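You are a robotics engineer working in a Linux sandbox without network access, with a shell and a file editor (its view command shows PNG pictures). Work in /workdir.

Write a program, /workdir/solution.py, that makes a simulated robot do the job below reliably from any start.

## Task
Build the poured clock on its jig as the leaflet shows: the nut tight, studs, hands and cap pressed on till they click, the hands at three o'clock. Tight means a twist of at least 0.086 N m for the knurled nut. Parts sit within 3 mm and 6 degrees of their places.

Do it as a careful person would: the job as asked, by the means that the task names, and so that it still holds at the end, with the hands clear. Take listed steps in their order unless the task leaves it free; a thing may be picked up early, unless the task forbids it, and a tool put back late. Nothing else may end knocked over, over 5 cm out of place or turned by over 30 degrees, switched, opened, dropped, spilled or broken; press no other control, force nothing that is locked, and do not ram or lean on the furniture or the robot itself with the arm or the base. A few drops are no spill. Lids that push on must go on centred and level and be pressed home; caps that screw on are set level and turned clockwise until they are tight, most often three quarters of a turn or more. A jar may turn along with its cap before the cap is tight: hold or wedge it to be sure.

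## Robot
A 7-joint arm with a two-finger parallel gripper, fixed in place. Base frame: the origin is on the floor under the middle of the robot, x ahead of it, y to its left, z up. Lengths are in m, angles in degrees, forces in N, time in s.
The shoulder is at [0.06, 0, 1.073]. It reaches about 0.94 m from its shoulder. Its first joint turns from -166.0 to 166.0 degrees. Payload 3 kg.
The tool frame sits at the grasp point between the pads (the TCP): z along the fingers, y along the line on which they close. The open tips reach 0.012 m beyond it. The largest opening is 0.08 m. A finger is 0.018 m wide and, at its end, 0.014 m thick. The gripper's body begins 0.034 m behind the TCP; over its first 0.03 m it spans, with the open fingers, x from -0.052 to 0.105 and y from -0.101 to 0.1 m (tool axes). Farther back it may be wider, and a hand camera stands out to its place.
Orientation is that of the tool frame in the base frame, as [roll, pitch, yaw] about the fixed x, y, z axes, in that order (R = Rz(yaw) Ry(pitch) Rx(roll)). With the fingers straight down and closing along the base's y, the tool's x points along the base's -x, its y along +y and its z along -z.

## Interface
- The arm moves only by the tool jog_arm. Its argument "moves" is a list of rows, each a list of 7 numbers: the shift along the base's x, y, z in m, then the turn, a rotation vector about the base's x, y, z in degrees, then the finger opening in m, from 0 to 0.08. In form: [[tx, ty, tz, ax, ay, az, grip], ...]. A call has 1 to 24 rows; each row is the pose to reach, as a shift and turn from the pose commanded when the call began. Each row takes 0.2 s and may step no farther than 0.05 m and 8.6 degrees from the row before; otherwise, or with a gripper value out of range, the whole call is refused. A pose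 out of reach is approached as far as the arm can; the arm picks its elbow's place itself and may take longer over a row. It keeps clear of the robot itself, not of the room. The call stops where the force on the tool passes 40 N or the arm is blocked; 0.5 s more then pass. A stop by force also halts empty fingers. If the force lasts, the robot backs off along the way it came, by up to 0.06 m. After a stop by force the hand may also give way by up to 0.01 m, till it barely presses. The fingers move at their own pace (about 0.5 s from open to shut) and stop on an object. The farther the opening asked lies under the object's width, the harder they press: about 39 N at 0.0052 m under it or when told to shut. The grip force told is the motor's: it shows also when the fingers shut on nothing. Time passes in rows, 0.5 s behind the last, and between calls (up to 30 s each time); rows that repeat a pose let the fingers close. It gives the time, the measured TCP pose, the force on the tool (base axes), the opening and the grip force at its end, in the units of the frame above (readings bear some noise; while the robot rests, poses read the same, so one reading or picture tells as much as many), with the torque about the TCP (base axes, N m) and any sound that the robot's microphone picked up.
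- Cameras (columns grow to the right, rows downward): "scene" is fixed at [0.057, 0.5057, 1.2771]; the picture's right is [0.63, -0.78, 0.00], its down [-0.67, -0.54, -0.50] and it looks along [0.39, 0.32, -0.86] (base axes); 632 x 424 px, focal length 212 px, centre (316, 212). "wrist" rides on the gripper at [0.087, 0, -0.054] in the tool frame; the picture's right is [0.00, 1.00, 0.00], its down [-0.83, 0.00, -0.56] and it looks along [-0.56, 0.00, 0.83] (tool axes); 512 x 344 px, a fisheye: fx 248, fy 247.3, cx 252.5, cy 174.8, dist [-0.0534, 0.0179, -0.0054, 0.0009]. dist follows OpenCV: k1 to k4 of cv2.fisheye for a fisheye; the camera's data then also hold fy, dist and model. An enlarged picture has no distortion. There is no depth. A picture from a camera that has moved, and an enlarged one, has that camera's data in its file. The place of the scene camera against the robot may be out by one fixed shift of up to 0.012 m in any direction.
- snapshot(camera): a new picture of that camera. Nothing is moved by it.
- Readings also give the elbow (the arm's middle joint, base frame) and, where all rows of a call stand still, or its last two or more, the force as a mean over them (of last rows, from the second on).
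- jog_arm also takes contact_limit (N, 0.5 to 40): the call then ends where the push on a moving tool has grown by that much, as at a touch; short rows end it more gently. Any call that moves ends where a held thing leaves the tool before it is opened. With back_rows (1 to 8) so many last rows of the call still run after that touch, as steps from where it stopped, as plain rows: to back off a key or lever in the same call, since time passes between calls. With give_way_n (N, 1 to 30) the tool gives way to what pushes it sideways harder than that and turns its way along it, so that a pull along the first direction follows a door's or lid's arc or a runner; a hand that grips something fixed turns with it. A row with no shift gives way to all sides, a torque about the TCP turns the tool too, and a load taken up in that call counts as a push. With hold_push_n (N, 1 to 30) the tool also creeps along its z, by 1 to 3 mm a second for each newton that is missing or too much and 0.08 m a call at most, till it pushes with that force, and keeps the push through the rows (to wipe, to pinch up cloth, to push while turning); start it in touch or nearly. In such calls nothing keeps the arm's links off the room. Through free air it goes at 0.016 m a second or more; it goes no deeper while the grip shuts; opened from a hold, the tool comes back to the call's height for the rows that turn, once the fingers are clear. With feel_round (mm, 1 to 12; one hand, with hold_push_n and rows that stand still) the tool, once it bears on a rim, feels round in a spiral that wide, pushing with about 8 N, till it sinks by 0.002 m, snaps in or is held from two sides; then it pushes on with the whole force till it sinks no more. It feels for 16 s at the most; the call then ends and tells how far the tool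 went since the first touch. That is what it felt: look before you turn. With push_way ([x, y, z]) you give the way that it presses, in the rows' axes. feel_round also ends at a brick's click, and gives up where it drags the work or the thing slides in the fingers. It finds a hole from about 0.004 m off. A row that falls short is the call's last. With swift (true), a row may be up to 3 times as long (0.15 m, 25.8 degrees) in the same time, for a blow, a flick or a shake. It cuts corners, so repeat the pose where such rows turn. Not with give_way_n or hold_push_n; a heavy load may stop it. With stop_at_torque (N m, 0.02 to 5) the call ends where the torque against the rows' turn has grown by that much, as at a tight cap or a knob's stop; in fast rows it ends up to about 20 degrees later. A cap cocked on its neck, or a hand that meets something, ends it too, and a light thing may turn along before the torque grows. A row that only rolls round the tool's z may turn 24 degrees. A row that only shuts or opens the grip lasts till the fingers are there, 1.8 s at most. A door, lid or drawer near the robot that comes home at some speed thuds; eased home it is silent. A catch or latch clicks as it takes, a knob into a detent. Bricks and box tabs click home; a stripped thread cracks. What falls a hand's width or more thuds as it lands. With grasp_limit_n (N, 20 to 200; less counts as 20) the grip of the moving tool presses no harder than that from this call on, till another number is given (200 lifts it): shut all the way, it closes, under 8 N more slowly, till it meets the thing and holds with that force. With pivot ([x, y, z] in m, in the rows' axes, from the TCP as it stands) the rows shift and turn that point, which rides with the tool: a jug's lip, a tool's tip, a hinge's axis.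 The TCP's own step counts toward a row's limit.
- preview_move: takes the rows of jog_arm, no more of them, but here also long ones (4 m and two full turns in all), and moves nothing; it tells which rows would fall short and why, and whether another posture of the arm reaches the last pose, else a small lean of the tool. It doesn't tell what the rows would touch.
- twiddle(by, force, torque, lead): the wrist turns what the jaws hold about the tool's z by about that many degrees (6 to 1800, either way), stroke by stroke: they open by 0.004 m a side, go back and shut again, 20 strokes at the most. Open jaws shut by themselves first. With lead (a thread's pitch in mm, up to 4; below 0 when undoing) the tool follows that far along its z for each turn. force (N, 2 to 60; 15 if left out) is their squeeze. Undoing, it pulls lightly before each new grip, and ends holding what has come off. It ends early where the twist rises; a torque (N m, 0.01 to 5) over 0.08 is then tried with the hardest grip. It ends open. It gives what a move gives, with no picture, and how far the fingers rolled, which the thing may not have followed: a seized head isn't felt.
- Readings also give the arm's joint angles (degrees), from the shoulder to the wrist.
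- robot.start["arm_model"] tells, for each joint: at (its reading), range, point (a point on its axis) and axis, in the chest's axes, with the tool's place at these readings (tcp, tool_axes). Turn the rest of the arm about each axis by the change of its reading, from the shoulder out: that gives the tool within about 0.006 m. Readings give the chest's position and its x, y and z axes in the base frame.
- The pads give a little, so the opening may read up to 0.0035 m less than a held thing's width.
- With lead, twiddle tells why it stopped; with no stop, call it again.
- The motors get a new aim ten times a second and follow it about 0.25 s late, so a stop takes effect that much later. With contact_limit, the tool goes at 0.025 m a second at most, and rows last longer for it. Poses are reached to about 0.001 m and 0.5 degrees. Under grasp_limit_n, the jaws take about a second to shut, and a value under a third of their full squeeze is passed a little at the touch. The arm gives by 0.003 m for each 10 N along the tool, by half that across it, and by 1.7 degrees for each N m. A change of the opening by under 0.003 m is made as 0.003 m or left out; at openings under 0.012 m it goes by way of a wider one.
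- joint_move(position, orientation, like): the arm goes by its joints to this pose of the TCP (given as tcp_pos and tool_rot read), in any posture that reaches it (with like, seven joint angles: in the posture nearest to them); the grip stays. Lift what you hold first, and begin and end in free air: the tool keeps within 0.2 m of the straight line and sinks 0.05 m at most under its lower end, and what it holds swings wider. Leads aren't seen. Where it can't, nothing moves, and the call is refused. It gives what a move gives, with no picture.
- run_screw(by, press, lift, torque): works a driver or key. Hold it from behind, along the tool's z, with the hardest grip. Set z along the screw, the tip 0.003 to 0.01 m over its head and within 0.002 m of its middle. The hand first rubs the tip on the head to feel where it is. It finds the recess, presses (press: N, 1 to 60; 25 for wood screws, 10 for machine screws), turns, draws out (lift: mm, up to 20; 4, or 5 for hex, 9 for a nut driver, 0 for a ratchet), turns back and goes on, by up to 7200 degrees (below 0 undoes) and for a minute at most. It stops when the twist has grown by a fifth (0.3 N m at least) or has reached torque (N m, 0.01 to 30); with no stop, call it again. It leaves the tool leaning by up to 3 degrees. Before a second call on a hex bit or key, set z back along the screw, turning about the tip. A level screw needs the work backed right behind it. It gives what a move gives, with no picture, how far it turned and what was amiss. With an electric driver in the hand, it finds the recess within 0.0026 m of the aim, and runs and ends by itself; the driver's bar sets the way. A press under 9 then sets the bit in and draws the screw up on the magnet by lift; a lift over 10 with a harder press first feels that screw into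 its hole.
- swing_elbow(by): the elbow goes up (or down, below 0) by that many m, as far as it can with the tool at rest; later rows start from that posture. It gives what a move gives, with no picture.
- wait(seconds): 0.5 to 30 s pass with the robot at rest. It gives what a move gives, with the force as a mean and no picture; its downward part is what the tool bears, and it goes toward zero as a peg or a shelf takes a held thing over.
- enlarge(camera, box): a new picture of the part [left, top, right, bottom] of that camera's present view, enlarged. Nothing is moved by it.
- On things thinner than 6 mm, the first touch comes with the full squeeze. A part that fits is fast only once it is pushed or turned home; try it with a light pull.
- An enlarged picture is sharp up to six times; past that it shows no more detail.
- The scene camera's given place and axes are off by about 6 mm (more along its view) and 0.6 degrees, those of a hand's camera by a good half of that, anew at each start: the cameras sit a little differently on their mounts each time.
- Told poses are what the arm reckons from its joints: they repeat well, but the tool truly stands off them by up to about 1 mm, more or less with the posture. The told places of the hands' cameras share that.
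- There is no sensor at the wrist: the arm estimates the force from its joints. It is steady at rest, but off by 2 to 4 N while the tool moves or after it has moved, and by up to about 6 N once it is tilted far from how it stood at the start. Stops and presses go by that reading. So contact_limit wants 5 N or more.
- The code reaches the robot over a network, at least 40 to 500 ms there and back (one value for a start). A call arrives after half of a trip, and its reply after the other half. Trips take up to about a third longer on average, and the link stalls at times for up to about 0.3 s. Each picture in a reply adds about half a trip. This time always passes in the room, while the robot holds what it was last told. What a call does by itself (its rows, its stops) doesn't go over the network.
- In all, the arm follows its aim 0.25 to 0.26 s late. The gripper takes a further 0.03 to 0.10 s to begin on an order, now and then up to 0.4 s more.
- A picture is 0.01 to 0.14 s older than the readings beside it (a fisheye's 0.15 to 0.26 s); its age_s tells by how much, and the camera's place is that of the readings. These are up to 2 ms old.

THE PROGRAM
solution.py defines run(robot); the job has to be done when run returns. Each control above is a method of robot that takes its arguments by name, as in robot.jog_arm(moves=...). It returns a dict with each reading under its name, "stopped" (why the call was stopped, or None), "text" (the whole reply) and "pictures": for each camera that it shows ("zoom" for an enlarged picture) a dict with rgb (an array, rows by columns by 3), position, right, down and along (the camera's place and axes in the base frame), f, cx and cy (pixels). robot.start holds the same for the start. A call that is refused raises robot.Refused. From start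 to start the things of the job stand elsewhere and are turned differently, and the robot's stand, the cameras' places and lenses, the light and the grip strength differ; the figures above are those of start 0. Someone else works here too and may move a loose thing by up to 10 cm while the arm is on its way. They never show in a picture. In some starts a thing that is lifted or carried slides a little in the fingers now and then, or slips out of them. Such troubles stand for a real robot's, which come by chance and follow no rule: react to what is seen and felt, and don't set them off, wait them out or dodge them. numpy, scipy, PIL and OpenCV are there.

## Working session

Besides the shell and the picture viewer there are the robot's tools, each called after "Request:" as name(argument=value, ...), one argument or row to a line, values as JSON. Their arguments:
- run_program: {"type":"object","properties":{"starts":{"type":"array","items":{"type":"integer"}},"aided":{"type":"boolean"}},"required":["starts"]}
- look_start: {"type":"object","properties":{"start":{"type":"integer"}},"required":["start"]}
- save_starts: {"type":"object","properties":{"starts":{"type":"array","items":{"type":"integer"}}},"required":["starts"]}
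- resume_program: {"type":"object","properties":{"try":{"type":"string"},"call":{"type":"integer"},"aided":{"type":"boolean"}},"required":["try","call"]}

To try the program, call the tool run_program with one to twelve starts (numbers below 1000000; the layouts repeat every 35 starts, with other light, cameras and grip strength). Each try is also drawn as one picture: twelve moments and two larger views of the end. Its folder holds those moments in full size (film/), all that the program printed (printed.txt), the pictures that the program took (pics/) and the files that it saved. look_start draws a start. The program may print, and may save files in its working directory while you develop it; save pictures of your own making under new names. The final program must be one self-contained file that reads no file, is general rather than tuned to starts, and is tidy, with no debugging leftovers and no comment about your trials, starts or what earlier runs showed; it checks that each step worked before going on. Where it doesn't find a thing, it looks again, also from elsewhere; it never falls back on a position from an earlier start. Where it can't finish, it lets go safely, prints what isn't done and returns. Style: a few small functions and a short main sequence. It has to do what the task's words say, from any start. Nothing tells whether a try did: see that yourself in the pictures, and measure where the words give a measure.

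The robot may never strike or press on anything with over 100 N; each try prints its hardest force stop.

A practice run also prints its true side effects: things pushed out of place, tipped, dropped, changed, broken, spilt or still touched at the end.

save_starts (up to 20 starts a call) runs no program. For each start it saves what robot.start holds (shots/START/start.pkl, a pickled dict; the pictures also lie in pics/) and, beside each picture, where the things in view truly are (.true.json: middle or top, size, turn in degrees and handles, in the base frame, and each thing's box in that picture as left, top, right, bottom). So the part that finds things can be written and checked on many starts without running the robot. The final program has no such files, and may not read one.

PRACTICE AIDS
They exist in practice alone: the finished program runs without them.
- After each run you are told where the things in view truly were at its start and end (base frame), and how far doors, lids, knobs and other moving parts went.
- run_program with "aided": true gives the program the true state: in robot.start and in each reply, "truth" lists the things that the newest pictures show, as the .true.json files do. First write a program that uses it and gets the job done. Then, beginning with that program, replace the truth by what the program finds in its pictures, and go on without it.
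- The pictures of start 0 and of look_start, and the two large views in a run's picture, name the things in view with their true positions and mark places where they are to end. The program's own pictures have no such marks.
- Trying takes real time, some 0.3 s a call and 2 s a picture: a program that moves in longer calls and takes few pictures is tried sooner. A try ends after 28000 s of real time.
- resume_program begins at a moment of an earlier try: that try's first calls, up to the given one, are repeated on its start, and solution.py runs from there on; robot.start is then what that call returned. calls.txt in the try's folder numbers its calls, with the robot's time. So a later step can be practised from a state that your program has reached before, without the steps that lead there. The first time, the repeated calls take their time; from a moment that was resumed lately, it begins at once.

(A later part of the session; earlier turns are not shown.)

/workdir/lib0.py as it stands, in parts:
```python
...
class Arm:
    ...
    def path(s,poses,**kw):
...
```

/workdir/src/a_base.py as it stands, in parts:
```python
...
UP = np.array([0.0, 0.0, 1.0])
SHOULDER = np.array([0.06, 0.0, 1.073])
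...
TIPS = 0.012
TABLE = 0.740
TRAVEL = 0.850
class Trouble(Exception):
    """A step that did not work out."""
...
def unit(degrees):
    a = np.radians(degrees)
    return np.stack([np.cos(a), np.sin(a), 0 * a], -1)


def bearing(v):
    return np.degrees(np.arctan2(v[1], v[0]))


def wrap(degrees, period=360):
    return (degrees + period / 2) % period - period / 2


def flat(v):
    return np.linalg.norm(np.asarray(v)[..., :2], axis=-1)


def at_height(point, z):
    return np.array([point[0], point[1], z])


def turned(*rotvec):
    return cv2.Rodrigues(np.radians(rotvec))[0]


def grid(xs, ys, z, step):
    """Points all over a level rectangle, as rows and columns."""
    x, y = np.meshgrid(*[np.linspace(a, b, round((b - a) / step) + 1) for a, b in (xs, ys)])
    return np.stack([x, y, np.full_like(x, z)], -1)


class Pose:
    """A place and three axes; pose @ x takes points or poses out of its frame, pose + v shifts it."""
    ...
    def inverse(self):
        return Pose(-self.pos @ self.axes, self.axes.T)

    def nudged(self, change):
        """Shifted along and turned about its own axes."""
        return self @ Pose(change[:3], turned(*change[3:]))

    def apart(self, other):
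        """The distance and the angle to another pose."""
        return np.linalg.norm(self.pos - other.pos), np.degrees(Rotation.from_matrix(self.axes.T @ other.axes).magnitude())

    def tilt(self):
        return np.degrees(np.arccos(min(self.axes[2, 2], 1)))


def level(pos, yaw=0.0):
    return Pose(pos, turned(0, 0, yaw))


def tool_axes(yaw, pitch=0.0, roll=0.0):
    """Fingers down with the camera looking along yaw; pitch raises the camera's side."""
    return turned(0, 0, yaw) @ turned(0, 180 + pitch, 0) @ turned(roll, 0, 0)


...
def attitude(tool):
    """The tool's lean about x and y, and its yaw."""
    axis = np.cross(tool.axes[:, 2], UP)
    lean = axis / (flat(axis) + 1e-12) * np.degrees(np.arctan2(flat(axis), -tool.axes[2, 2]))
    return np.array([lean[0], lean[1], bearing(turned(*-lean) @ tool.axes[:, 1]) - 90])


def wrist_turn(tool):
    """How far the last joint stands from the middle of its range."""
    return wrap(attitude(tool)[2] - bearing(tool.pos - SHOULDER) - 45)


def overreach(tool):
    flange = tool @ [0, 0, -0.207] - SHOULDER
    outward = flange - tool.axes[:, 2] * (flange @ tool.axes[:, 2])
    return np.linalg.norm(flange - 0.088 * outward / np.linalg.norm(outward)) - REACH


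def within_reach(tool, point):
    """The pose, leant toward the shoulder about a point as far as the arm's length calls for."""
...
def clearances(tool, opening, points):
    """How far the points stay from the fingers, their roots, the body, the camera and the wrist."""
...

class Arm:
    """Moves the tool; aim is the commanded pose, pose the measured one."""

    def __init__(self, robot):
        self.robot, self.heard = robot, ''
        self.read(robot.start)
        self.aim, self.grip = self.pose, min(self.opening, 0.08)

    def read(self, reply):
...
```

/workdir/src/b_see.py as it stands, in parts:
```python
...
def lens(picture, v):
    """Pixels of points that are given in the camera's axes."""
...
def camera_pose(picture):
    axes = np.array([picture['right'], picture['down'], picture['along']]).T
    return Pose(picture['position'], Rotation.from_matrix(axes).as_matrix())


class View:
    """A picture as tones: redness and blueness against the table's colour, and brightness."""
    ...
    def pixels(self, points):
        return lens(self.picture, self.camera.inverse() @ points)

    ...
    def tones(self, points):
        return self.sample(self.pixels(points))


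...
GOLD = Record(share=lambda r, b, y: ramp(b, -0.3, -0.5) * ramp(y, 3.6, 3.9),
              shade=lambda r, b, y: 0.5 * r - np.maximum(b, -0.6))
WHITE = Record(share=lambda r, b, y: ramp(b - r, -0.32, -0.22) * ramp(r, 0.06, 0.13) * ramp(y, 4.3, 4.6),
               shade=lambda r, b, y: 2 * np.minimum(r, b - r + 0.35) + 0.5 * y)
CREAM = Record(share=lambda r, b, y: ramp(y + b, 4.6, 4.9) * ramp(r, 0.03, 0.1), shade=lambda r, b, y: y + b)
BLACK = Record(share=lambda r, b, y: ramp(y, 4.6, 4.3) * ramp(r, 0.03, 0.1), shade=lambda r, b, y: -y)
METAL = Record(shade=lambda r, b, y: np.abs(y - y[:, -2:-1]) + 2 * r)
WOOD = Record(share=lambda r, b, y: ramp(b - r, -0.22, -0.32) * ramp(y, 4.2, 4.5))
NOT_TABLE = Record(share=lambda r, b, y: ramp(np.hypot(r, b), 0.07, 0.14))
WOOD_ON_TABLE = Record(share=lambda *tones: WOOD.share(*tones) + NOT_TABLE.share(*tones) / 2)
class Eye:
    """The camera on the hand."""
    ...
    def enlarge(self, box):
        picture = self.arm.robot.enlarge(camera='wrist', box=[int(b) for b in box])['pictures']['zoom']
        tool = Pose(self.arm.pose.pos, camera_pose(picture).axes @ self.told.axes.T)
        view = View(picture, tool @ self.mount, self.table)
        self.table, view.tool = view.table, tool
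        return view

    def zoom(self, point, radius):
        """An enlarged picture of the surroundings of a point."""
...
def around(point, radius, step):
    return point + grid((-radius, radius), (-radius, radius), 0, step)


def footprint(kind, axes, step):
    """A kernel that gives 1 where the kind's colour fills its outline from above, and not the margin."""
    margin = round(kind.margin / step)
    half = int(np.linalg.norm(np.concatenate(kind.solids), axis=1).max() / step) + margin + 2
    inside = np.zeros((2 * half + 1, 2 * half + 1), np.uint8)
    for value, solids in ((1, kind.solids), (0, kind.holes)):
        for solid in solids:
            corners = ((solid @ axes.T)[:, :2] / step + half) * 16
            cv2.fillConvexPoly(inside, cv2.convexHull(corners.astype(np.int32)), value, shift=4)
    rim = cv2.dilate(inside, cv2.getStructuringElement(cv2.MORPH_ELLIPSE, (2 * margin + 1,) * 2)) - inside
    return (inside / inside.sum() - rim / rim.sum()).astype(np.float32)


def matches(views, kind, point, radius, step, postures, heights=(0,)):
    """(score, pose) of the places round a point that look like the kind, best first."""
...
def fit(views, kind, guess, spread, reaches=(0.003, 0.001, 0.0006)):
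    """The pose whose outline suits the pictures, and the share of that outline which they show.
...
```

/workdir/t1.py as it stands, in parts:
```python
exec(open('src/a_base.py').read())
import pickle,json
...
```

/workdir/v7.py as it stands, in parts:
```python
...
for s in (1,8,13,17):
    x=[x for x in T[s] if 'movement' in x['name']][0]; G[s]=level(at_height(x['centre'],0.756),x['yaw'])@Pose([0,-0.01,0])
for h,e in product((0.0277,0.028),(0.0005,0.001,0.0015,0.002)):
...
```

View /workdir/pics/m.png

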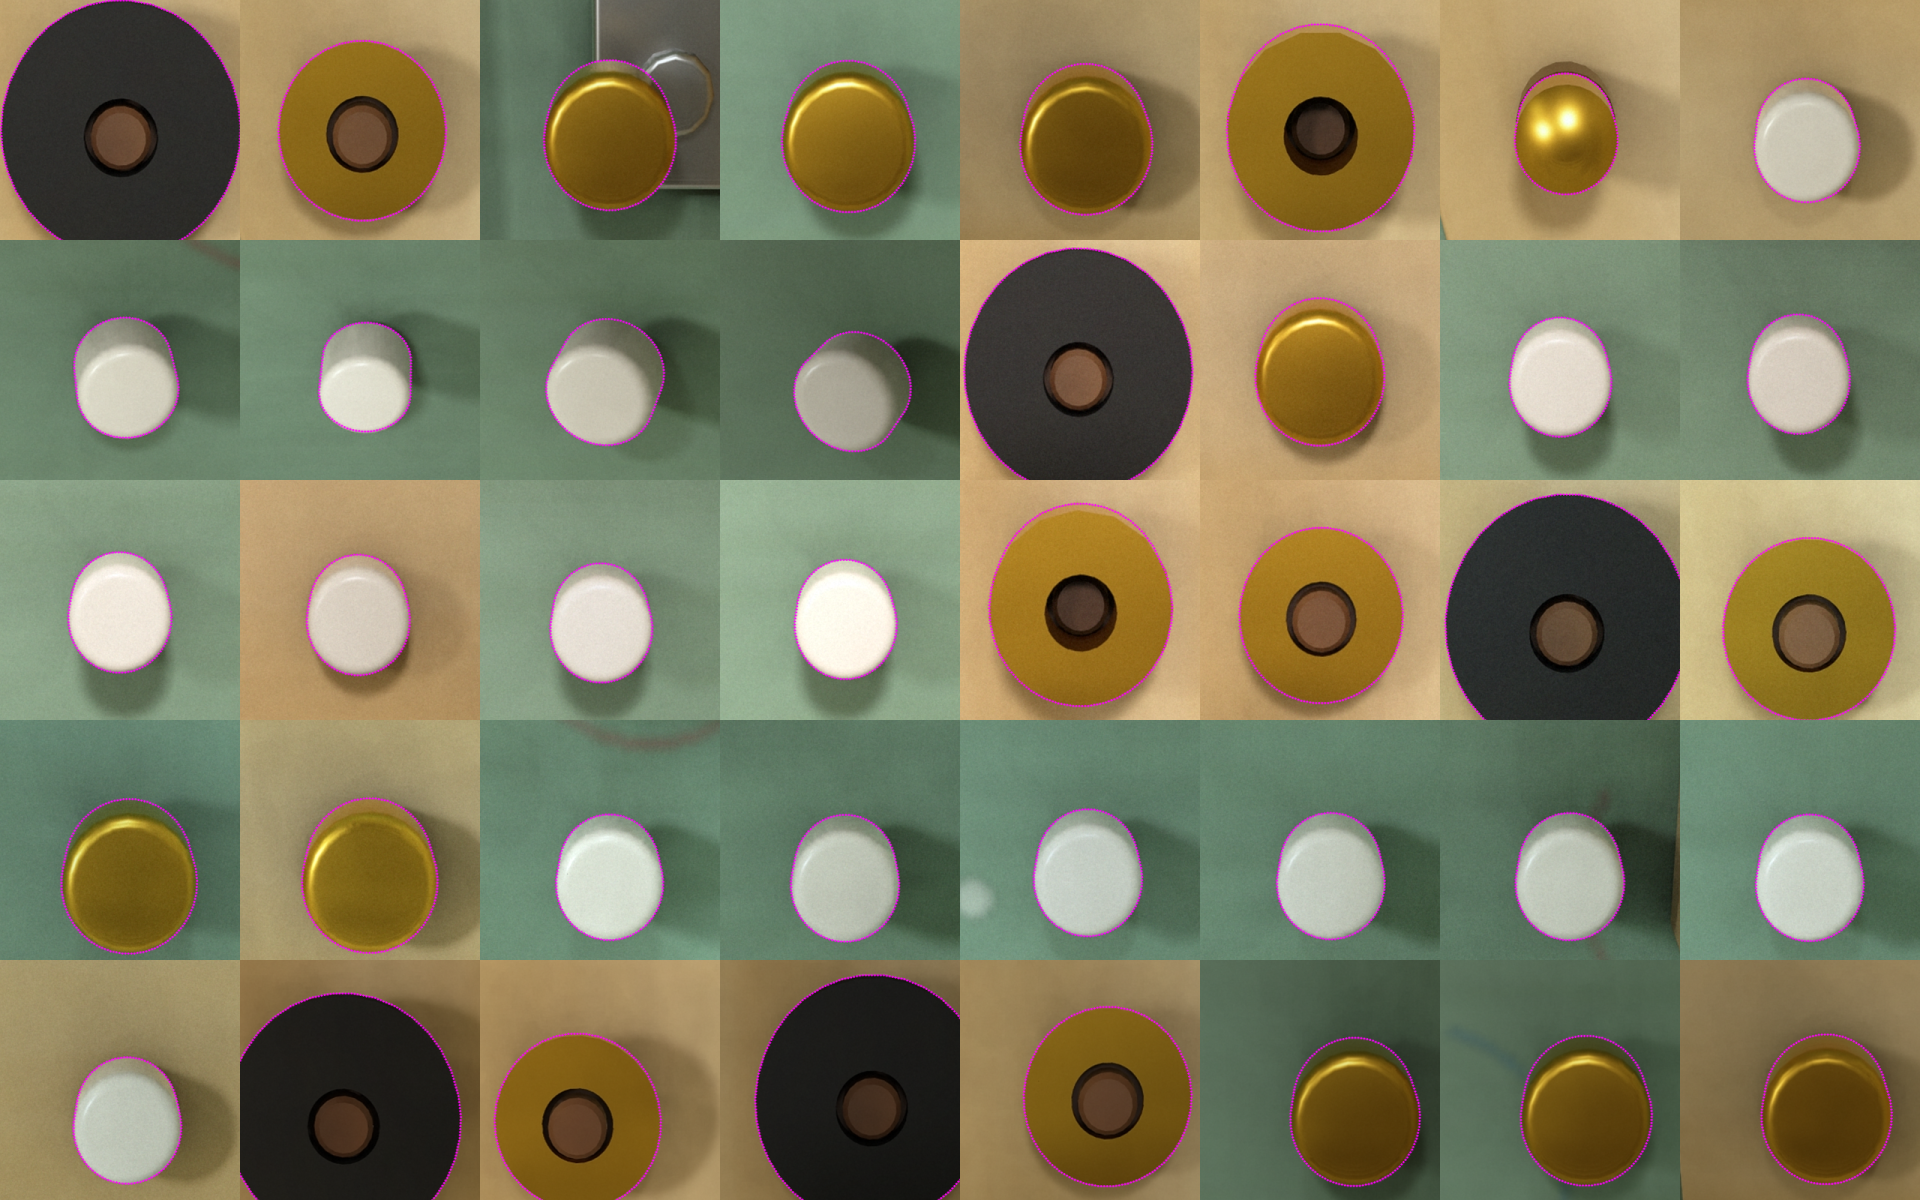

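```bash
cd /workdir; python3 - <<'E'
s=open('src/a_base.py').read()
a=s.index("class Arm:")
s=s[:a]+'''def path(start, goal, step, unwind=False):
    """Poses on the straight way; with unwind the tool turns the way that the last joint has room for."""
    first, way = attitude(start), goal.pos - start.pos
    turn = wrap(attitude(goal) - first)
    if unwind:
        swing = wrist_turn(goal) - wrist_turn(start)
        turn[2] = swing + wrap(turn[2] - swing)
    count = int(max(np.linalg.norm(way) / step, np.linalg.norm(turn) / 7.5)) + 1
    states = np.linspace([*start.pos, *first], [*goal.pos, *first + turn], count + 1)[1:]
    return [Pose(state[:3], turned(*state[3:5], 0) @ tool_axes(state[5])) for state in states]


def raised(pose, z):
    return pose + max(z - pose.pos[2], 0) * UP


class Arm:
    """Moves the tool. aim is its commanded pose, pose its measured one; things are clouds of points to avoid."""

    def __init__(self, robot):
        self.robot, self.heard, self.things = robot, '', {}
        self.read(robot.start)
        self.aim, self.grip = self.pose, min(self.opening, 0.08)

    def read(self, reply):
        self.reply, self.opening = reply, reply['opening']
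        self.pose = Pose(reply['tcp_pos'], Rotation.from_euler('xyz', reply['tool_rot'], degrees=True).as_matrix())
        self.heard += str(reply.get('heard', ''))

    def obstacles(self):
        return np.concatenate([np.zeros((0, 3)), *self.things.values()])

    def is_clear(self, tool):
        return clearances(tool, 0.08, self.obstacles()).min() > 0.01

    def follow(self, steps, **options):
        """Runs through (pose, opening) steps; tells whether the last one was reached."""
        for first in range(0, len(steps), 24):
            some = steps[first:first + 24]
            turns = Rotation.from_matrix([pose.axes @ self.aim.axes.T for pose, _ in some]).as_rotvec(degrees=True)
            rows = [[*pose.pos - self.aim.pos, *turn, grip] for (pose, grip), turn in zip(some, turns)]
            self.read(self.robot.jog_arm(moves=np.array(rows).tolist(), **options))
            self.aim, self.grip = some[-1]
            if self.reply['stopped'] or self.aim.apart(self.pose)[0] > 0.02:
                self.aim = self.pose
                if 'left the tool' in str(self.reply['stopped']):
                    raise Trouble('it slipped out of the fingers')
                return False
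        return True

    def move(self, goal, step=0.02, rest=0, **options):
        return self.follow([(pose, self.grip) for pose in path(self.aim, goal, step) + [goal] * rest], **options)

    def set_grip(self, opening):
        self.follow([(self.aim, opening)] * 3)

    def rise(self, z=TRAVEL):
        """Goes straight up; in free air it shows whether a touch has left the aim off the tool."""
        if self.pose.pos[2] < z - 0.005:
            self.move(raised(self.aim, z), rest=1)
            gap, angle = self.aim.apart(self.pose)
            if gap > 0.0015 or angle > 1:
                self.aim = self.pose

    def travel(self, goal, grip=None):
        """Goes to a pose by way of a height that clears the things on the table."""
        for z in np.arange(TRAVEL, 1.0, 0.015):
            if all(map(self.is_clear, path(raised(self.aim, z), raised(goal, z), 0.045, True))):
                break
        self.rise(z)
        poses = path(self.aim, raised(goal, z), 0.045, True) + path(raised(goal, z), goal, 0.02) + [goal]
        if not self.follow([(pose, self.grip if grip is None else grip) for pose in poses]):
            raise Trouble('the arm did not get where it was sent')
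'''
open('src/a_base.py','w').write(s)
s=open('src/b_see.py').read()
s=s.replace("METAL = Record(shade=lambda r, b, y: np.abs(y - y[:, -2:-1]) + 2 * r)","UNLIKE_OUTSIDE = Record(shade=lambda r, b, y: np.abs(y - y[:, -2:-1]) + 2 * np.abs(r - r[:, -2:-1]))")
s=s.replace("half = int(np.linalg.norm(np.concatenate(kind.solids), axis=1).max() / step) + margin + 2","half = int(kind.size / step) + margin + 2")
open('src/b_see.py','w').write(s)
E
cat > src/c_kit.py <<'E'


# ---------------------------------------------------------------- the kit

def disc(radius, *heights, at=(0.0, 0.0)):
    """Corners of a disc, or with two heights of a cylinder."""
    return np.concatenate([radius * unit(np.arange(0, 360, 10.0)) + [*at, z] for z in heights])


def block(xs, ys, zs):
    return np.array(list(product(xs, ys, zs)))


def all_round(step, axes=np.eye(3)):
    return [turned(0, 0, yaw) @ axes for yaw in range(0, 360, step)]


def kind(name, colour, solids, holes=(), margin=0.003, postures=(np.eye(3),), **traits):
    """A kind of thing, made of convex solids. A part's origin is the middle of where it is gripped.

    width: of that place; tips: the fingertips' height there; grip: the opening asked to hold it;
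    turns: the yaws that it may be gripped with; seat: its origin's height once it is fitted;
    snug: how far over its seat it first bears when it has found its way in."""
    corners = np.concatenate(solids)
    traits = {'tips': -0.0015, 'grip': 0.0, 'turns': range(0, 360, 15), 'snug': 0.002, **traits}
    return Record(name=name, colour=colour, solids=solids, holes=holes, margin=margin, postures=postures,
                  size=np.linalg.norm(corners, axis=1).max(), bottom=corners[:, 2].min(), top=corners[:, 2].max(), **traits)


def ring(name, colour, width, thickness, **traits):
    return kind(name, colour, [disc(width / 2, -thickness / 2, thickness / 2)], [disc(0.0042, 0)], width=width, **traits)


def stud(name, colour, width):
    head = np.concatenate([disc(width / 2, -0.0045, 0.0037), disc(width / 2 - 0.0008, 0.0045)])
    peg = np.concatenate([disc(0.0025, -0.0045, -0.0097), disc(0.0015, -0.0115)])
    return kind(name, colour, [head, peg], width=width, seat=0.7895, snug=0.0059)


def hand(name, length, bore, seat):
    widths = (0.006, 0.003), (0.72 * length, 0.0045), (length, 0.0004)
    blade = np.concatenate([block([x], (-y, y), (-0.001, 0.001)) for x, y in widths])
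    return kind(name, WHITE, [disc(0.007, -0.003, 0.003), blade], [disc(bore / 2, 0)], postures=all_round(6),
                width=0.014, turns=(0, 180), seat=seat, snug=0.005)


NEST_TOP, PLATE_TOP, RACK_TOP, REST_TOP, FACE_TOP, SPINDLE_TOP = 0.763, 0.758, 0.754, 0.772, 0.785, 0.816
WALLS = [block(xs, ys, (-0.005, 0)) for xs, ys in (
    ((-0.034, 0.034), (-0.034, -0.029)), ((-0.034, -0.029), (-0.034, 0.034)), ((0.029, 0.034), (-0.034, 0.034)),
    ((-0.034, -0.0095), (0.029, 0.034)), ((0.0095, 0.034), (0.029, 0.034)))]
POSTS = [disc(radius, -0.005, top, at=(side * x, y)) for side in (-1, 1) for radius, top, x, y in (
    (0.006, 0.0125, 0.031, 0.0664), (0.006, 0.0125, 0.0707, 0.019), (0.006, 0.0125, 0.046, -0.046), (0.004, 0.025, 0.0288, -0.081))]
POSTS.append(disc(0.006, -0.005, 0.0125, at=(0, -0.08)))
NEST = kind('nest', BLACK, WALLS + POSTS, margin=0.006, postures=all_round(3))
PLATE = kind('jig', WOOD_ON_TABLE, [block((-0.085, 0.085), (-0.095, 0.095), [0])], margin=0.03, postures=all_round(15)[:12])
LEAFLET_FOOT = kind('leaflet', NOT_TABLE, [block((-0.12, 0.12), (0, 0.01), [0])], margin=0.01)
RACK_HOLE = kind('free hole in the rack', BLACK, [disc(0.0032, 0)], margin=0.004)

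HOURS = 0.06 * unit(90 - 30.0 * np.arange(13))
HALVES = [np.concatenate([disc(0.0625, -0.008, 0, at=(x, 0.0292)), block([0], [-0.1034], (-0.008, 0))]) for x in (-0.0442, 0.0442)]
FACE = kind('face', BLACK, HALVES, margin=0.015, postures=all_round(5))
RINGS = kind('face', CREAM, [disc(0.0046, 0) + mark for mark in HOURS[1:]], [disc(0.0027, 0) + mark for mark in HOURS[1:]])

CASE = np.concatenate([block((-0.028, 0.028), (-0.0265, 0.0265), (-0.0163, -0.0033)),
                       block((-0.0265, 0.0265), (-0.028, 0.028), (-0.0163, -0.0033)),
                       block((-0.0265, 0.0265), (-0.0265, 0.0265), (-0.0178, -0.0018))])
MOVEMENT = kind('movement', BLACK, [CASE], margin=0.006, postures=all_round(6)[:15], width=0.008, tips=0.003, seat=0.774)
TAB_HOLE = kind('tab', UNLIKE_OUTSIDE, [disc(0.004, -0.0152, at=(0, 0.0402))])
RUBBER = ring('rubber washer', BLACK, 0.028, 0.003, tips=-0.003, grip=0.0255, seat=0.7755)
BRASS = ring('brass washer', GOLD, 0.020, 0.0016, tips=-0.0023, grip=0.017, seat=0.7858)
NUT = ring('nut', GOLD, 0.0218, 0.008, tips=-0.003, seat=0.7903)
GOLD_STUD = stud('gold stud', GOLD, 0.015)
WHITE_STUD = stud('white stud', WHITE, 0.012)
HOUR_HAND = hand('hour hand', 0.040, 0.0055, 0.7992)
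MINUTE_HAND = hand('minute hand', 0.054, 0.0034, 0.8065)
CAP = kind('cap', GOLD, [np.concatenate([disc(0.006, -0.0045, 0.0045), disc(0.002, 0.0063)])],
           width=0.012, tips=-0.002, seat=0.8145, snug=0.004)
E
cat > src/d_find.py <<'E'


# ---------------------------------------------------------------- looking for things

SPOTS = [(0.0, 0.06), (0.27, 0.06), (0.27, -0.12), (0.0, -0.12), (-0.25, -0.12), (-0.25, 0.04)]
SPREAD = np.array([0.002, 0.002, 0.003, 1.5, 1.5, 4.0])


class Bench:
    """The arm and its camera, with what is known of the work."""

    def __init__(self, robot):
        self.arm = Arm(robot)
        self.eye = Eye(self.arm)
        self.jig = self.spindle = self.face = self.held = None
        self.surveys = {}

    def look(self, point, radius, height=0.15, lean=20, pitch=0, side=0.0, turn=0):
        """A picture of a point's surroundings, seen from this high and lean degrees off the vertical."""
        yaw = self.jig.yaw + 90 + turn
        sight = UP - np.tan(np.radians(lean)) * unit(yaw) + side / height * unit(yaw - 90)
        axes = tool_axes(yaw, pitch)
        for rise in np.arange(height, height + 0.2, 0.01):
            tool = within_reach(Pose(point + rise * sight - axes @ self.eye.mount.pos, axes), point)
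            if self.arm.is_clear(tool):
                break
        self.arm.travel(tool)
        return self.eye.zoom(point, radius)

    def stereo(self, point, radius):
        return [self.look(point, radius, side=side) for side in (-0.04, 0.04)]

    def survey(self, spot):
        self.surveys[spot] = self.look(self.jig @ [*spot, 0.755], 0.2, height=0.36, lean=3, pitch=20)

    def sightings(self, spot, kind, z=0.755):
        """(score, pose) of what looks like the kind in the last survey from a spot, but for pictures on face and leaflet."""
        view, middle = self.surveys[spot], self.jig @ [*spot, z]
        painted = view.pixels(np.concatenate([self.arm.things.get(name, [UP]) for name in {'face', 'leaflet'} - {kind.name}]))
        return [(score, pose) for score, pose in matches([view], kind, middle, 0.22, kind.margin / 3, kind.postures)
                if np.abs((pose.pos - middle) @ self.jig.axes).max() < 0.165 and flat(painted - view.pixels(pose.pos)).min() > 8]

    def search(self, kind, z=0.755):
        """Yields what may be the kind. It looks anew from each spot, the most promising first."""
        def promise(spot):
            return max([score for score, _ in self.sightings(spot, kind, z)], default=0)

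        for least in (0.55, 0.25):
            for spot in sorted(self.surveys, key=promise, reverse=True):
                self.survey(spot)
                yield from [pose for score, pose in self.sightings(spot, kind, z)[:4] if score > least]


def find_jig(bench):
    """Takes the jig from the scene camera's picture, then its nest from close by."""
    for attempt in range(3):
        scene = bench.arm.robot.snapshot(camera='scene')['pictures']['scene']
        plates = matches([View(scene, camera_pose(scene))], PLATE, at_height(SHOULDER, PLATE_TOP), 0.85, 0.006, PLATE.postures)
        for _, plate in plates[attempt:attempt + 1]:
            bench.jig = level(plate.pos, bearing(plate.pos - SHOULDER) - 105)
            view = bench.look(plate.pos, 0.18, height=0.34, lean=3, pitch=20)
            for score, nest in matches([view], NEST, at_height(plate.pos, NEST_TOP), 0.09, 0.002, NEST.postures)[:1]:
                if score > 0.45:
                    return place_jig(bench, nest)
    raise Trouble('the jig was not found')


def place_jig(bench, nest):
    bench.jig = level(at_height(nest.pos, 0), nest.yaw)
    plate = grid((-0.085, 0.085), (-0.1, 0.09), PLATE_TOP, 0.006).reshape(-1, 3)
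    bench.arm.things['jig'] = bench.jig @ np.concatenate([plate, np.concatenate(POSTS)[::3] + NEST_TOP * UP])


def measure_jig(bench):
    guess = bench.jig + NEST_TOP * UP
    views = [bench.look(guess.pos, 0.1, height=0.22, lean=5, pitch=20, turn=turn) for turn in (0, 90)]
    nest, quality = fit(views, NEST, guess, [0.004, 0.004, 0.0005, 0.01, 0.01, 2], (0.005, 0.003, 0.001, 0.0006))
    if quality < 0.3:
        raise Trouble('the nest does not show where it should')
    place_jig(bench, nest)


def find_leaflet(bench):
    """The leaflet leans back from a foot line behind the jig."""
    postures = [turned(0, 0, bench.jig.yaw + yaw) for yaw in range(-14, 15)]
    slope = grid((-0.5, 0.5), (0, 0.2), 0, 0.008).reshape(-1, 3)
    slope[:, 2] = slope[:, 1] / 0.72
    feet = matches([bench.surveys[SPOTS[0]]], LEAFLET_FOOT, bench.jig @ [0.03, 0.19, TABLE], 0.055, 0.002, postures)
    bench.arm.things['leaflet'] = (feet[0][1] if feet else bench.jig @ Pose([0, 0.15, TABLE])) @ slope


def face_points(face):
    points = grid((-0.11, 0.11), (-0.11, 0.1), 0, 0.005).reshape(-1, 3)
    hulls = [cv2.convexHull(half[:, :2].astype(np.float32)) for half in HALVES]
    return face @ [p for p in points if any(cv2.pointPolygonTest(hull, tuple(p[:2]), True) > -0.002 for hull in hulls)]


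def ring_pose(views, guess):
    """The face's pose by the white rings round its twelve holes."""
    postures = [turned(0, 0, guess.yaw + yaw) for yaw in (-3, -1.5, 0, 1.5, 3)]
    for _, rough in matches(views, RINGS, guess.pos, 0.015, 0.001, postures, np.arange(-3, 4) * 0.003)[:1]:
        pose, quality = fit(views, RINGS, rough, [0.002, 0.002, 0.003, 1, 1, 1], (0.0015, 0.0008, 0.0005))
        if quality > 0.6:
            return pose
    raise Trouble('the face does not show where it should')


def find_face(bench):
    """The face on its rest, by its outline."""
    for rough in bench.search(FACE, REST_TOP + 0.008):
        view = bench.look(rough.pos, 0.13, height=0.26, lean=5, pitch=20)
        for _, rough in matches([view], FACE, rough.pos, 0.03, 0.003, FACE.postures)[:1]:
            face, quality = fit([view], FACE, rough, [0.005, 0.005, 0.004, 0.01, 0.01, 4], (0.006, 0.003, 0.0015))
            if quality > 0.25:
                face = level(at_height(face.pos, REST_TOP + 0.008), face.yaw)
                bench.arm.things['face'] = face_points(face)
                return face
    raise Trouble('the face was not found')


def calibrate(bench):
    """Finds how the camera truly sits on the hand, from the face's rings seen from four sides."""
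    face, eye = find_face(bench), bench.eye
    views = [bench.look(face.pos, 0.075, height, lean, pitch, turn=turn)
             for turn, height, lean, pitch in ((-60, 0.16, 20, 0), (0, 0.21, 0, 20), (60, 0.14, 25, 0), (140, 0.17, 20, 0))]
    seen = [view.pixels(ring_pose([view], face) @ HOURS) for view in views]

    def gaps(v):
        mount, marks = eye.told.nudged(v[:6]), face.nudged([v[6], v[7], 0, 0, 0, v[8]]) @ HOURS
        errors = [(lens(view.picture, (view.tool @ mount).inverse() @ marks) - uv) / view.picture['f'] for view, uv in zip(views, seen)]
        return np.concatenate([np.ravel(errors), v[:3] / 10, v[3:6] / 1000])

    best = least_squares(gaps, np.zeros(9), x_scale=[0.001] * 3 + [0.3] * 3 + [0.001, 0.001, 1])
    if np.std(best.fun) > 0.003:
        raise Trouble('the face moved between the pictures')
    eye.mount = eye.told.nudged(best.x[:6])


def tab_side(views, movement):
    """The movement's pose with its y axis toward the tab."""
    poses = [movement @ Pose(axes=axes) for axes in all_round(90)]
    return max(poses, key=lambda pose: fit(views, TAB_HOLE, pose, [0.001, 0.001, 0.002, 0.01, 0.01, 0.01], (0.0015, 0.0008))[1])


def examine(bench, kind, point):
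    """The part that lies near a point, if it is of this kind."""
    views = bench.stereo(point, kind.size + 0.025)
    for _, rough in matches(views, kind, point, 0.015, kind.margin / 5, kind.postures, np.arange(-4, 4) * 0.004)[:1]:
        pose, quality = fit(views, kind, rough, SPREAD)
        if quality > 0.6:
            return Record(kind=kind, pose=tab_side(views, pose) if kind is MOVEMENT else pose, views=views)


def find(bench, kind):
    for sighting in bench.search(kind):
        part = examine(bench, kind, sighting.pos)
        if part:
            return part
    raise Trouble(f'no {kind.name} was found')


def clutter(part):
    """Points on the wood and the other parts that the pictures show beside a part."""
    points = []
    for z, colours in ((RACK_TOP, [WOOD]), (part.pose.pos[2] + 0.003, [GOLD, WHITE])):
        plane = around(at_height(part.pose.pos, z), 0.035, 0.0015)
        taken = np.min([sum(colour.share(*view.tones(plane)) for colour in colours) for view in part.views], axis=0) > 0.6
        points += list(plane[ndimage.binary_opening(taken)])
    for view, solid in product(part.views, part.kind.solids):
        hull = cv2.convexHull(view.pixels(part.pose @ solid).astype(np.float32))
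        points = [p for p in points if cv2.pointPolygonTest(hull, tuple(view.pixels(p)), True) < -5]
    return np.reshape(points, (-1, 3))
E
cat > src/e_handle.py <<'E'


# ---------------------------------------------------------------- taking and placing

PLAY = 0.008


def awkwardness(tool, opening, obstacles):
    """How badly a pose of the tool suits the room round it and the arm."""
    near = obstacles[(flat(obstacles - tool.pos) < 0.2) & (obstacles[:, 2] > tool.pos[2] - TIPS - 0.0005)]
    crowding = np.maximum(0.005 - clearances(tool, opening, near), 0).sum()
    twist = wrist_turn(tool)
    return 1000 * (crowding + max(overreach(tool), 0)) + 3 * (twist / 135) ** 8 + abs(twist + 60) / 200


def choose_grip(bench, part, goals):
    """The tool's pose in the part's frame that suits best both where it lies and at one of its goals."""
    kind, base = part.kind, level(part.pose.pos, part.pose.yaw)
    obstacles, nothing = np.concatenate([bench.arm.obstacles(), clutter(part)]), np.zeros((0, 3))
    options = []
    for turn, pitch in product(kind.turns, (0, -8, 8, -16, 16)):
        middle = Pose((kind.tips + 0.003) * UP, tool_axes(turn, pitch)) @ Pose([0, 0, 0.003 - TIPS])
        later = min(awkwardness(goal @ middle, 0, nothing) for goal in goals) + abs(pitch) / 5
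        for shift in (0, -0.005, 0.005):
            grip = middle @ Pose([shift, 0, 0])
            options.append((awkwardness(base @ grip, kind.width + PLAY, obstacles) + later + 300 * abs(shift), grip))
    return min(options, key=lambda option: option[0])[1]


def take(bench, part, goals):
    """Grips a part after a last look at it, and lifts it."""
    arm, kind = bench.arm, part.kind
    grip = choose_grip(bench, part, goals)
    arm.travel(level(part.pose.pos, part.pose.yaw) @ grip + 0.045 * UP, kind.width + PLAY)
    view = bench.eye.zoom(part.pose.pos, kind.size + 0.008)
    pose, _ = fit([*part.views, view], kind, part.pose, SPREAD, (0.0015, 0.0008))
    if fit([view], kind, pose, SPREAD / 4, [0.001])[1] < 0.3:
        raise Trouble('it is no longer where it was')
    tool = level(pose.pos, pose.yaw) @ grip
    arm.move(tool, step=0.005, contact_limit=7)
    if arm.pose.apart(tool)[0] > 0.002:
        raise Trouble('the fingers met something')
    arm.set_grip(kind.grip)
    hold = arm.pose.inverse() @ (pose if pose.tilt() > 5 else level(pose.pos, pose.yaw))
    bench.held = Record(kind=kind, hold=Pose(hold.pos * [1, 0, 1], hold.axes), home=arm.aim)
    arm.rise()
    check_grip(bench)


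def check_grip(bench):
    if not -0.0035 < bench.arm.opening - bench.held.kind.width < 0.002:
        raise Trouble('it is not in the fingers')


def look_at_held(bench):
    """Finds how the part sits in the fingers now."""
    held, tool = bench.held, bench.arm.pose
    check_grip(bench)
    view = bench.eye.zoom(tool @ held.hold.pos, held.kind.size + 0.006)
    pose, quality = fit([view], held.kind, view.tool @ held.hold, [0.0006, 0.0006, 0.002, 1.5, 1.5, 3])
    if quality > 0.4:
        held.hold = view.tool.inverse() @ pose


def lower(bench, goals, rim, snug):
    """Lowers the held part past the height of a rim into the handiest goal; gives the tool's pose for that goal."""
    arm, held = bench.arm, bench.held
    goal = min(goals, key=lambda goal: awkwardness(goal @ held.hold.inverse(), held.kind.width + PLAY, arm.obstacles()))
    over = (rim + 0.003 - held.kind.bottom - goal.pos[2]) * UP
    arm.travel(goal @ held.hold.inverse() + over + 0.012 * UP)
    look_at_held(bench)
    tool = goal @ held.hold.inverse()
    arm.move(tool + over, step=0.005, rest=1)
    for attempt in range(4):
        if attempt:
            arm.follow([(arm.aim, arm.grip)] * 3, hold_push_n=9, feel_round=1 + attempt, push_way=[0, 0, -1])
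            tool = Pose(at_height(arm.pose.pos, tool.pos[2]), tool.axes)
        if arm.pose.pos[2] > tool.pos[2]:
            arm.move(tool, step=0.002, contact_limit=6)
        if arm.pose.pos[2] - tool.pos[2] < snug:
            return tool
    raise Trouble('it did not find its way in')


def release(bench):
    bench.arm.set_grip(bench.held.kind.width + PLAY)
    bench.held = None


def put_in(bench, kind, goals, rim):
    """Finds a part of this kind and lowers it into its place, still held."""
    take(bench, find(bench, kind), goals)
    bench.arm.heard = ''
    return lower(bench, goals, rim, kind.snug)


def press(arm, tool):
    """Presses ever harder toward this pose of the tool until something snaps, then eases off."""
    for depth in (0.003, 0.006, 0.009):
        if 'snap' not in arm.heard:
            arm.move(tool + -depth * UP, step=0.0012, contact_limit=32)
    arm.move(Pose(at_height(tool.pos, arm.pose.pos[2]), tool.axes))
    return 'snap' in arm.heard


def touch(arm, point, opening):
    """Sets the fingertips, this far apart, down on what lies under a point; gives how far over the point that is."""
    tool = Pose(point + TIPS * UP, tool_axes(attitude(arm.aim)[2]))
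    arm.move(raised(arm.aim, tool.pos[2] + 0.014))
    arm.move(within_reach(tool, point) + 0.014 * UP)
    arm.set_grip(opening)
    arm.move(arm.aim + -0.02 * UP, step=0.0012, contact_limit=6)
    return arm.pose.pos[2] - tool.pos[2]


def let_go(bench):
    """Puts back what is still in the fingers, and lifts the hand clear."""
    arm, held = bench.arm, bench.held
    bench.held = None
    if held and arm.opening > 0.003:
        arm.travel(held.home + 0.02 * UP)
        arm.move(held.home, step=0.002, contact_limit=6)
    arm.set_grip(min(max(arm.opening + PLAY, 0.02), 0.08))
    arm.rise()


def persist(step, bench, *details):
    """Does a step, and after trouble does it again from its start."""
    for _ in range(4):
        try:
            return step(bench, *details)
        except Trouble as trouble:
            print(f'{step.__name__}: {trouble}')
            let_go(bench)
    raise Trouble(f'{step.__name__} failed again and again')
E
cat > src/f_steps.py <<'E'


# ---------------------------------------------------------------- the steps

def any_turn(point):
    return [Pose(point, axes) for axes in all_round(15)]


def look_round(bench):
    """Finds the jig and the leaflet, and sets the camera right."""
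    find_jig(bench)
    for spot in SPOTS:
        bench.survey(spot)
    find_leaflet(bench)
    persist(calibrate, bench)
    persist(measure_jig, bench)
    for _, movement in max((bench.sightings(spot, MOVEMENT)[:1] for spot in SPOTS), key=lambda found: [score for score, _ in found]):
        bench.arm.things['movement'] = movement @ np.concatenate([grid((-0.03, 0.03), (-0.03, 0.03), 0.002, 0.006).reshape(-1, 3), disc(0.008, 0.043)])


def on_wood(view, point):
    return WOOD.share(*view.tones(point + disc(0.012, 0)[None])).mean() > 0.6


def free_rack_hole(bench):
    """The free hole in the rack that is farthest from the jig."""
    for spot in SPOTS[1:3]:
        bench.survey(spot)
        holes = [hole.pos for _, hole in bench.sightings(spot, RACK_HOLE, RACK_TOP) if on_wood(bench.surveys[spot], hole.pos)]
        for point in sorted(holes, key=lambda point: -flat(point - bench.jig.pos)):
            if flat(point - bench.jig.pos) > 0.12:
                views = bench.stereo(point, 0.02)
                hole, quality = fit(views, RACK_HOLE, Pose(point), [0.003, 0.003, 0.001, 0.01, 0.01, 0.01], (0.004, 0.002, 0.0008))
                if quality > 0.6 and abs(hole.pos[2] - RACK_TOP) < 0.002:
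                    return at_height(hole.pos, RACK_TOP)
    raise Trouble('the rack shows no free hole')


def rack_stud(bench, kind, point):
    """Moves the stud near a point into the rack."""
    goals = any_turn(free_rack_hole(bench) + 0.005 * UP)
    part = examine(bench, kind, point)
    if part:
        take(bench, part, goals)
        lower(bench, goals, RACK_TOP, 0.003)
        release(bench)


def clear_studs(bench):
    """Racks the loose studs that the face would cover or hem in."""
    for spot in SPOTS[0], SPOTS[3]:
        bench.survey(spot)
        for kind in GOLD_STUD, WHITE_STUD:
            for score, pose in bench.sightings(spot, kind):
                if score > 0.5 and flat(pose.pos - bench.jig.pos) < 0.18 and not on_wood(bench.surveys[spot], pose.pos):
                    persist(rack_stud, bench, kind, pose.pos)


def seat_movement(bench):
    arm, goal = bench.arm, bench.jig + MOVEMENT.seat * UP
    part = find(bench, MOVEMENT)
    arm.things.pop('movement', None)
    take(bench, part, [goal])
    lower(bench, [goal], NEST_TOP, MOVEMENT.snug)
    release(bench)
    views = bench.stereo(goal.pos, 0.06)
    movement, quality = fit(views, MOVEMENT, goal, SPREAD)
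    if quality < 0.3 or movement.apart(goal)[0] > 0.0025 or movement.apart(goal)[1] > 4:
        raise Trouble('it is not down in the nest')
    bench.spindle = at_height(movement.pos, 0)
    arm.things['spindle'] = bench.spindle + disc(0.002, SPINDLE_TOP)


def put_washer(bench, kind):
    seat = at_height(bench.spindle, kind.seat)
    put_in(bench, kind, any_turn(seat + 0.003 * UP), SPINDLE_TOP)
    release(bench)
    if abs(touch(bench.arm, seat + kind.top * UP, 0.012)) > 0.0018:
        raise Trouble('it does not lie on its seat')


def scoop(face, lift, slope, opening):
    """The tool on its side, its lower finger under the face's tip, which it has tipped up by lift degrees."""
    edge = face @ ([0, 0.04, -0.008] - turned(-lift, 0, 0) @ [0, 0.131, 0])
    return Pose(edge, tool_axes(face.yaw + 180, 0, 90 - slope)) @ Pose([0, -opening / 2, 0.008])


def take_face(bench):
    """Slips a finger under the face's tip, tips it up on its rest and pinches it."""
    arm, face = bench.arm, find_face(bench)
    face = ring_pose([bench.look(face.pos, 0.075, height=0.2, lean=5, pitch=15)], face)
    face = level(at_height(face.pos, REST_TOP + 0.008), face.yaw)
    under = scoop(face, 0, 48, 0.05) + -0.0015 * UP
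    before = under + -0.045 * face.axes[:, 1]
    arm.travel(before + 0.1 * UP, 0.05)
    if not (arm.move(before, step=0.005, contact_limit=8) and arm.move(under, step=0.005, rest=2)):
        raise Trouble('the hand met something')
    tipping = [*np.linspace((0, 48, 0.05), (8, 42, 0.04), 9), *np.linspace((8, 42, 0.04), (12, 37, 0.028), 7)]
    arm.follow([(scoop(face, *state), state[2]) for state in tipping] + [(scoop(face, 12, 37, 0.02), 0.0)] * 6)
    arm.follow([(scoop(face, *state), 0.0) for state in np.linspace((12, 37, 0.02), (22, 25, 0.009), 11)])
    arm.move(Pose(at_height(arm.aim.pos, 0.875), tool_axes(face.yaw + 180, 0, 80)), step=0.008, rest=1)
    if arm.opening < 0.003:
        raise Trouble('it is not in the fingers')


def face_in_hand(bench):
    """The pose of the face's middle in the tool's frame, from its outline seen edge on."""
    views = [bench.eye.enlarge(box) for box in ([192, 0, 312, 110], [192, 220, 312, 340])]
    middle = Pose([0, 0.083, 0])
    outline = kind('face', BLACK, [middle @ np.concatenate(HALVES) + 0.004 * UP])
    pinch, quality = fit(views, outline, views[0].tool @ Pose(axes=turned(90, 0, 0)),
                         [0.002, 0.004, 0.001, 1, 1, 5], (0.006, 0.003, 0.001, 0.0006))
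    return views[0].tool.inverse() @ pinch @ middle


def lay_face(bench):
    arm, jig = bench.arm, bench.jig

    def tool(z, slope):
        return Pose(at_height(bench.spindle, z), jig.axes @ turned(-slope, 0, 0)) @ hold.inverse()

    take_face(bench)
    hold = Pose([0, 0, 0.083], turned(90, 0, 0))
    arm.move(tool(0.846, 10), rest=1)
    hold = face_in_hand(bench)
    arm.move(tool(0.828, 10), step=0.005, rest=1)
    arm.follow([(tool(*state), 0.0) for state in [*np.linspace((0.828, 10), (0.824, 10), 4), *np.linspace((0.824, 10), (0.8065, 16), 14)]])
    arm.follow([(arm.aim, opening) for opening in (0.012, 0.012, 0.016, 0.02, 0.02, *np.linspace(0.024, 0.06, 10), 0.06)])
    arm.follow([(pose, 0.08) for pose in path(arm.aim, arm.aim + -0.045 * jig.axes[:, 1], 0.004)])
    arm.rise(0.92)
    measure_face(bench)


def measure_face(bench):
    goal = level(at_height(bench.spindle, FACE_TOP), bench.jig.yaw)
    bench.arm.things['face'] = face_points(goal)
    face = ring_pose([bench.look(goal.pos, 0.07, turn=turn) for turn in (0, 90)], goal)
    if face.apart(goal)[0] > 0.003 or face.apart(goal)[1] > 5:
        raise Trouble('the face does not lie on the jig as it should')
    bench.face = level(at_height(face.pos, 0), face.yaw)


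def twiddle(bench, by, torque):
    """Turns the nut from a centred grip; tells whether it met this twist."""
    arm = bench.arm
    yaw = bearing(bench.spindle - SHOULDER) + 45
    arm.move(Pose(at_height(bench.spindle, 0.8015), tool_axes(yaw)), step=0.003, rest=1)
    arm.read(arm.robot.twiddle(by=by, force=15, lead=1.25, torque=torque))
    arm.aim, arm.grip = arm.pose, arm.opening
    return 'twist' in str(arm.reply['stopped'])


def screw_nut(bench):
    seat = Pose(at_height(bench.spindle, NUT.seat))
    persist(put_in, bench, NUT, any_turn(seat.pos + 0.0075 * UP), SPINDLE_TOP)
    release(bench)
    for _ in range(3):
        if any(twiddle(bench, 720, 0.12) for _ in range(5)):
            for _ in range(3):
                twiddle(bench, 60, 0.2)
        nut, quality = fit(bench.stereo(seat.pos, 0.025), NUT, seat, SPREAD)
        if quality > 0.4 and nut.pos[2] < NUT.seat + 0.0012:
            return measure_face(bench)
        bench.arm.travel(Pose(at_height(bench.spindle, 0.83), tool_axes(bearing(bench.spindle - SHOULDER) + 45)), 0.03)
    raise Trouble('the nut does not go down')


def press_on(bench, kind, goals, rim):
    """Fits a part that is pressed on till it clicks; if the grip is too weak for that, the fingertips do it."""
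    arm = bench.arm
    clicked = press(arm, persist(put_in, bench, kind, goals, rim))
    release(bench)
    if not clicked:
        height = touch(arm, goals[0].pos + kind.top * UP, 0.007 if kind.holes else 0.0)
        if not press(arm, arm.aim + -height * UP) and arm.pose.pos[2] - TIPS > kind.seat + kind.top + 0.001:
            raise Trouble(f'the {kind.name} does not click')


def set_stud(bench, hour):
    kind = WHITE_STUD if hour % 3 else GOLD_STUD
    seat = bench.face @ HOURS[hour] + kind.seat * UP
    press_on(bench, kind, any_turn(seat), FACE_TOP)
    bench.arm.things[hour] = seat + disc(kind.width / 2, kind.top)[::3]


def set_hand(bench, kind, hour):
    measure_face(bench)
    press_on(bench, kind, [level(at_height(bench.face.pos, kind.seat), bench.face.yaw + bearing(HOURS[hour]))], SPINDLE_TOP)


def set_cap(bench):
    press_on(bench, CAP, any_turn(at_height(bench.face.pos, CAP.seat)), SPINDLE_TOP)


def run(robot):
    bench = Bench(robot)
    steps = [('the look round', look_round), ('clearing the jig', clear_studs),
             ('the movement', lambda bench: persist(seat_movement, bench)),
             ('the rubber washer', lambda bench: persist(put_washer, bench, RUBBER)),
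             ('the face', lay_face),
             ('the brass washer', lambda bench: persist(put_washer, bench, BRASS)),
             ('the nut', screw_nut),
             *[(f'the stud at {hour}', set_stud, hour) for hour in (12, 3, 6, 9, 1, 2, 4, 5, 7, 8, 10, 11)],
             ('the hour hand', set_hand, HOUR_HAND, 3), ('the minute hand', set_hand, MINUTE_HAND, 12), ('the cap', set_cap)]
    for done, (name, step, *details) in enumerate(steps):
        try:
            step(bench, *details)
        except (Trouble, robot.Refused) as trouble:
            print(f'Stopped at {name}: {trouble}. Not done:', ', '.join(left[0] for left in steps[done:]))
            break
    let_go(bench)
E
cat > devlib.py <<'E'


# ================= development hooks
import pickle,sys,traceback
np.set_printoptions(precision=4,suppress=True,linewidth=200)
DEV=Record(n=0,pic=0,t=0,truth=[],bench=None,views=[])
KNOWN={'time_s','tcp_pos','tool_rot','force','moment','opening','grip_force','joint angles','elbow','stopped','text','pictures','truth','mean force','chest position','chest axes',"joints allow a turn about the tool's z of",'arm_model','stops so far'}
def say(*a): print(f'[{DEV.n} {DEV.t:.0f}]',*a,flush=True)
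class Spy:
    def __init__(s,robot): s._r=robot; s.start=robot.start; s.Refused=robot.Refused
    def __getattr__(s,k):
        f=getattr(s._r,k)
        def g(**kw):
            r=f(**kw); DEV.n+=1; DEV.t=r.get('time_s',DEV.t)
            if r.get('truth') is not None: DEV.truth=r['truth']
            x={k:v for k,v in r.items() if k not in KNOWN and not k.startswith('stopped in')}
            if k not in('snapshot','enlarge') and (r['stopped'] or x or kw.get('contact_limit',0)>30): say('   #',k,r.get('tcp_pos'),'F',r.get('force'),'w',r.get('opening'),(r['stopped'] or '')[:70],x or '')
            return r
        return g
def _wrap(name,before=None,after=None):
    f=globals()[name]
    def g(*a,**k):
        if before: before(*a,**k)
        r=f(*a,**k)
        if after: after(r,*a,**k)
        return r
    g.__name__=name; globals()[name]=g
_enl=Eye.enlarge
def _enlarge(s,box):
    v=_enl(s,box); DEV.pic+=1; v.n=DEV.pic; fr=sys._getframe(1); names=[]
    while fr and len(names)<3:
        if fr.f_code.co_name not in('g','zoom','look','stereo','<listcomp>','persist'): names.append(fr.f_code.co_name)
        fr=fr.f_back
    p=dict(v.picture); p['rgb']=cv2.imencode('.jpg',p['rgb'],[cv2.IMWRITE_JPEG_QUALITY,95,cv2.IMWRITE_JPEG_SAMPLING_FACTOR,cv2.IMWRITE_JPEG_SAMPLING_FACTOR_444])[1]
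    with open('views.pkl','ab') as f: pickle.dump(dict(n=v.n,call=DEV.n,tag='/'.join(names),picture=p,camera=(v.camera.pos,v.camera.axes),tool=(v.tool.pos,v.tool.axes),table=v.table,truth=DEV.truth),f)
    return v
Eye.enlarge=_enlarge
def _truth(kind,pose):
    c=[x for x in DEV.truth if kind.name.split()[0] in x['name'] and kind.name.split()[-1] in x['name'] and flat(np.array(x['centre'])-pose.pos)<0.04]
    if not c: return ''
    x=min(c,key=lambda x:flat(np.array(x['centre'])-pose.pos)); return f"| true {np.round((np.array(x['centre'])-pose.pos)*1e3,1)} yaw {x['yaw']} tilt {x['tilt']} z {x['foot_top_z']}"
def _fit(r,views,kind,guess,*a):
    who=sys._getframe(2).f_code.co_name
    if who.startswith('<'): return
    d=guess.inverse()@r[0]
    with open('fits.pkl','ab') as f: pickle.dump(dict(who=who,views=[v.n for v in views],kind=kind.name,solids=kind.solids,guess=(guess.pos,guess.axes),pose=(r[0].pos,r[0].axes),q=r[1]),f)
    say('  fit',who,kind.name,[v.n for v in views],r[0].pos,f'yaw {r[0].yaw:.1f} tilt {r[0].tilt():.1f} q {r[1]:.2f} moved',np.round((r[0].pos-guess.pos)*1e3,1),f'{guess.apart(r[0])[1]:.1f}',_truth(kind,r[0]))
_wrap('fit',after=_fit)
def _grip(r,bench,part,goals):
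    t=level(part.pose.pos,part.pose.yaw)@r
    say('  grip at',np.round(bench.jig.inverse()@part.pose.pos,3),'yaw',round(wrap(attitude(t)[2]-bench.jig.yaw-90)),'lean',round(flat(attitude(t))),'shift',round((r.inverse()@(part.kind.tips+0.003)*1 if 0 else r.inverse()@((part.kind.tips+0.003)*UP))[0]*1e3),'clear',np.round(clearances(t,part.kind.width+PLAY,np.array([p for p in np.concatenate([bench.arm.obstacles(),clutter(part)]) if p[2]>t.pos[2]-TIPS-0.0005]))*1e3),'over',round(overreach(t)*1e3))
_wrap('choose_grip',after=_grip)
_wrap('look_at_held',after=lambda r,b:say('  held',b.held.hold.pos*1e3,'w',b.arm.opening,'aim-pose',(b.arm.aim.pos-b.arm.pose.pos)*1e3,[round(x) for x in b.arm.reply['joint angles']]))
_wrap('lower',after=lambda r,b,*a:say('  lowered: tool-goal',(b.arm.pose.pos-r.pos)*1e3,'F',b.arm.reply['force']))
_wrap('press',after=lambda r,arm,t:say('  pressed',r,(arm.pose.pos-t.pos)*1e3))
_wrap('touch',after=lambda r,*a:say('  touch',round(r*1e3,1)))
_wrap('calibrate',after=lambda r,b:say('  mount',(b.eye.told.inverse()@b.eye.mount).pos*1e3,b.eye.told.apart(b.eye.mount)[1]))
_wrap('find_leaflet',after=lambda r,b:say('  leaflet',b.jig.inverse()@b.arm.things['leaflet'][[0,125]]))
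def _state(b):
    S=lambda p:None if p is None else (p.pos.tolist(),p.axes.tolist())
    with open('states.pkl','ab') as f: pickle.dump(dict(call=DEV.n,jig=S(b.jig),face=S(b.face),spindle=b.spindle,mount=S(b.eye.mount),told=S(b.eye.told),table=b.eye.table,things=b.arm.things),f)
for _n in ('look_round','clear_studs','rack_stud','seat_movement','put_washer','lay_face','screw_nut','set_stud','set_hand','set_cap'):
    _wrap(_n,before=lambda b,*a,_n=_n:(say('==',_n,*[getattr(x,'name',x) for x in a]),_state(b)))
_run=run
def run(robot):
    try: _run(Spy(robot))
    except Exception: traceback.print_exc(file=sys.stdout)
    say('end')
E
cat > mk.sh <<'E'
#!/bin/sh
cat src/[a-y]_*.py > final.py; cat final.py devlib.py $1 > solution.py; python3 -c "import ast;ast.parse(open('/workdir/solution.py').read())"; wc -l final.py
E
chmod +x mk.sh; ./mk.sh; python3 -c "exec(open('/workdir/solution.py').read())"; python3 -m pyflakes final.py 2>&1 | head
```

```text
989 final.py
python3.13: No module named pyflakes
```

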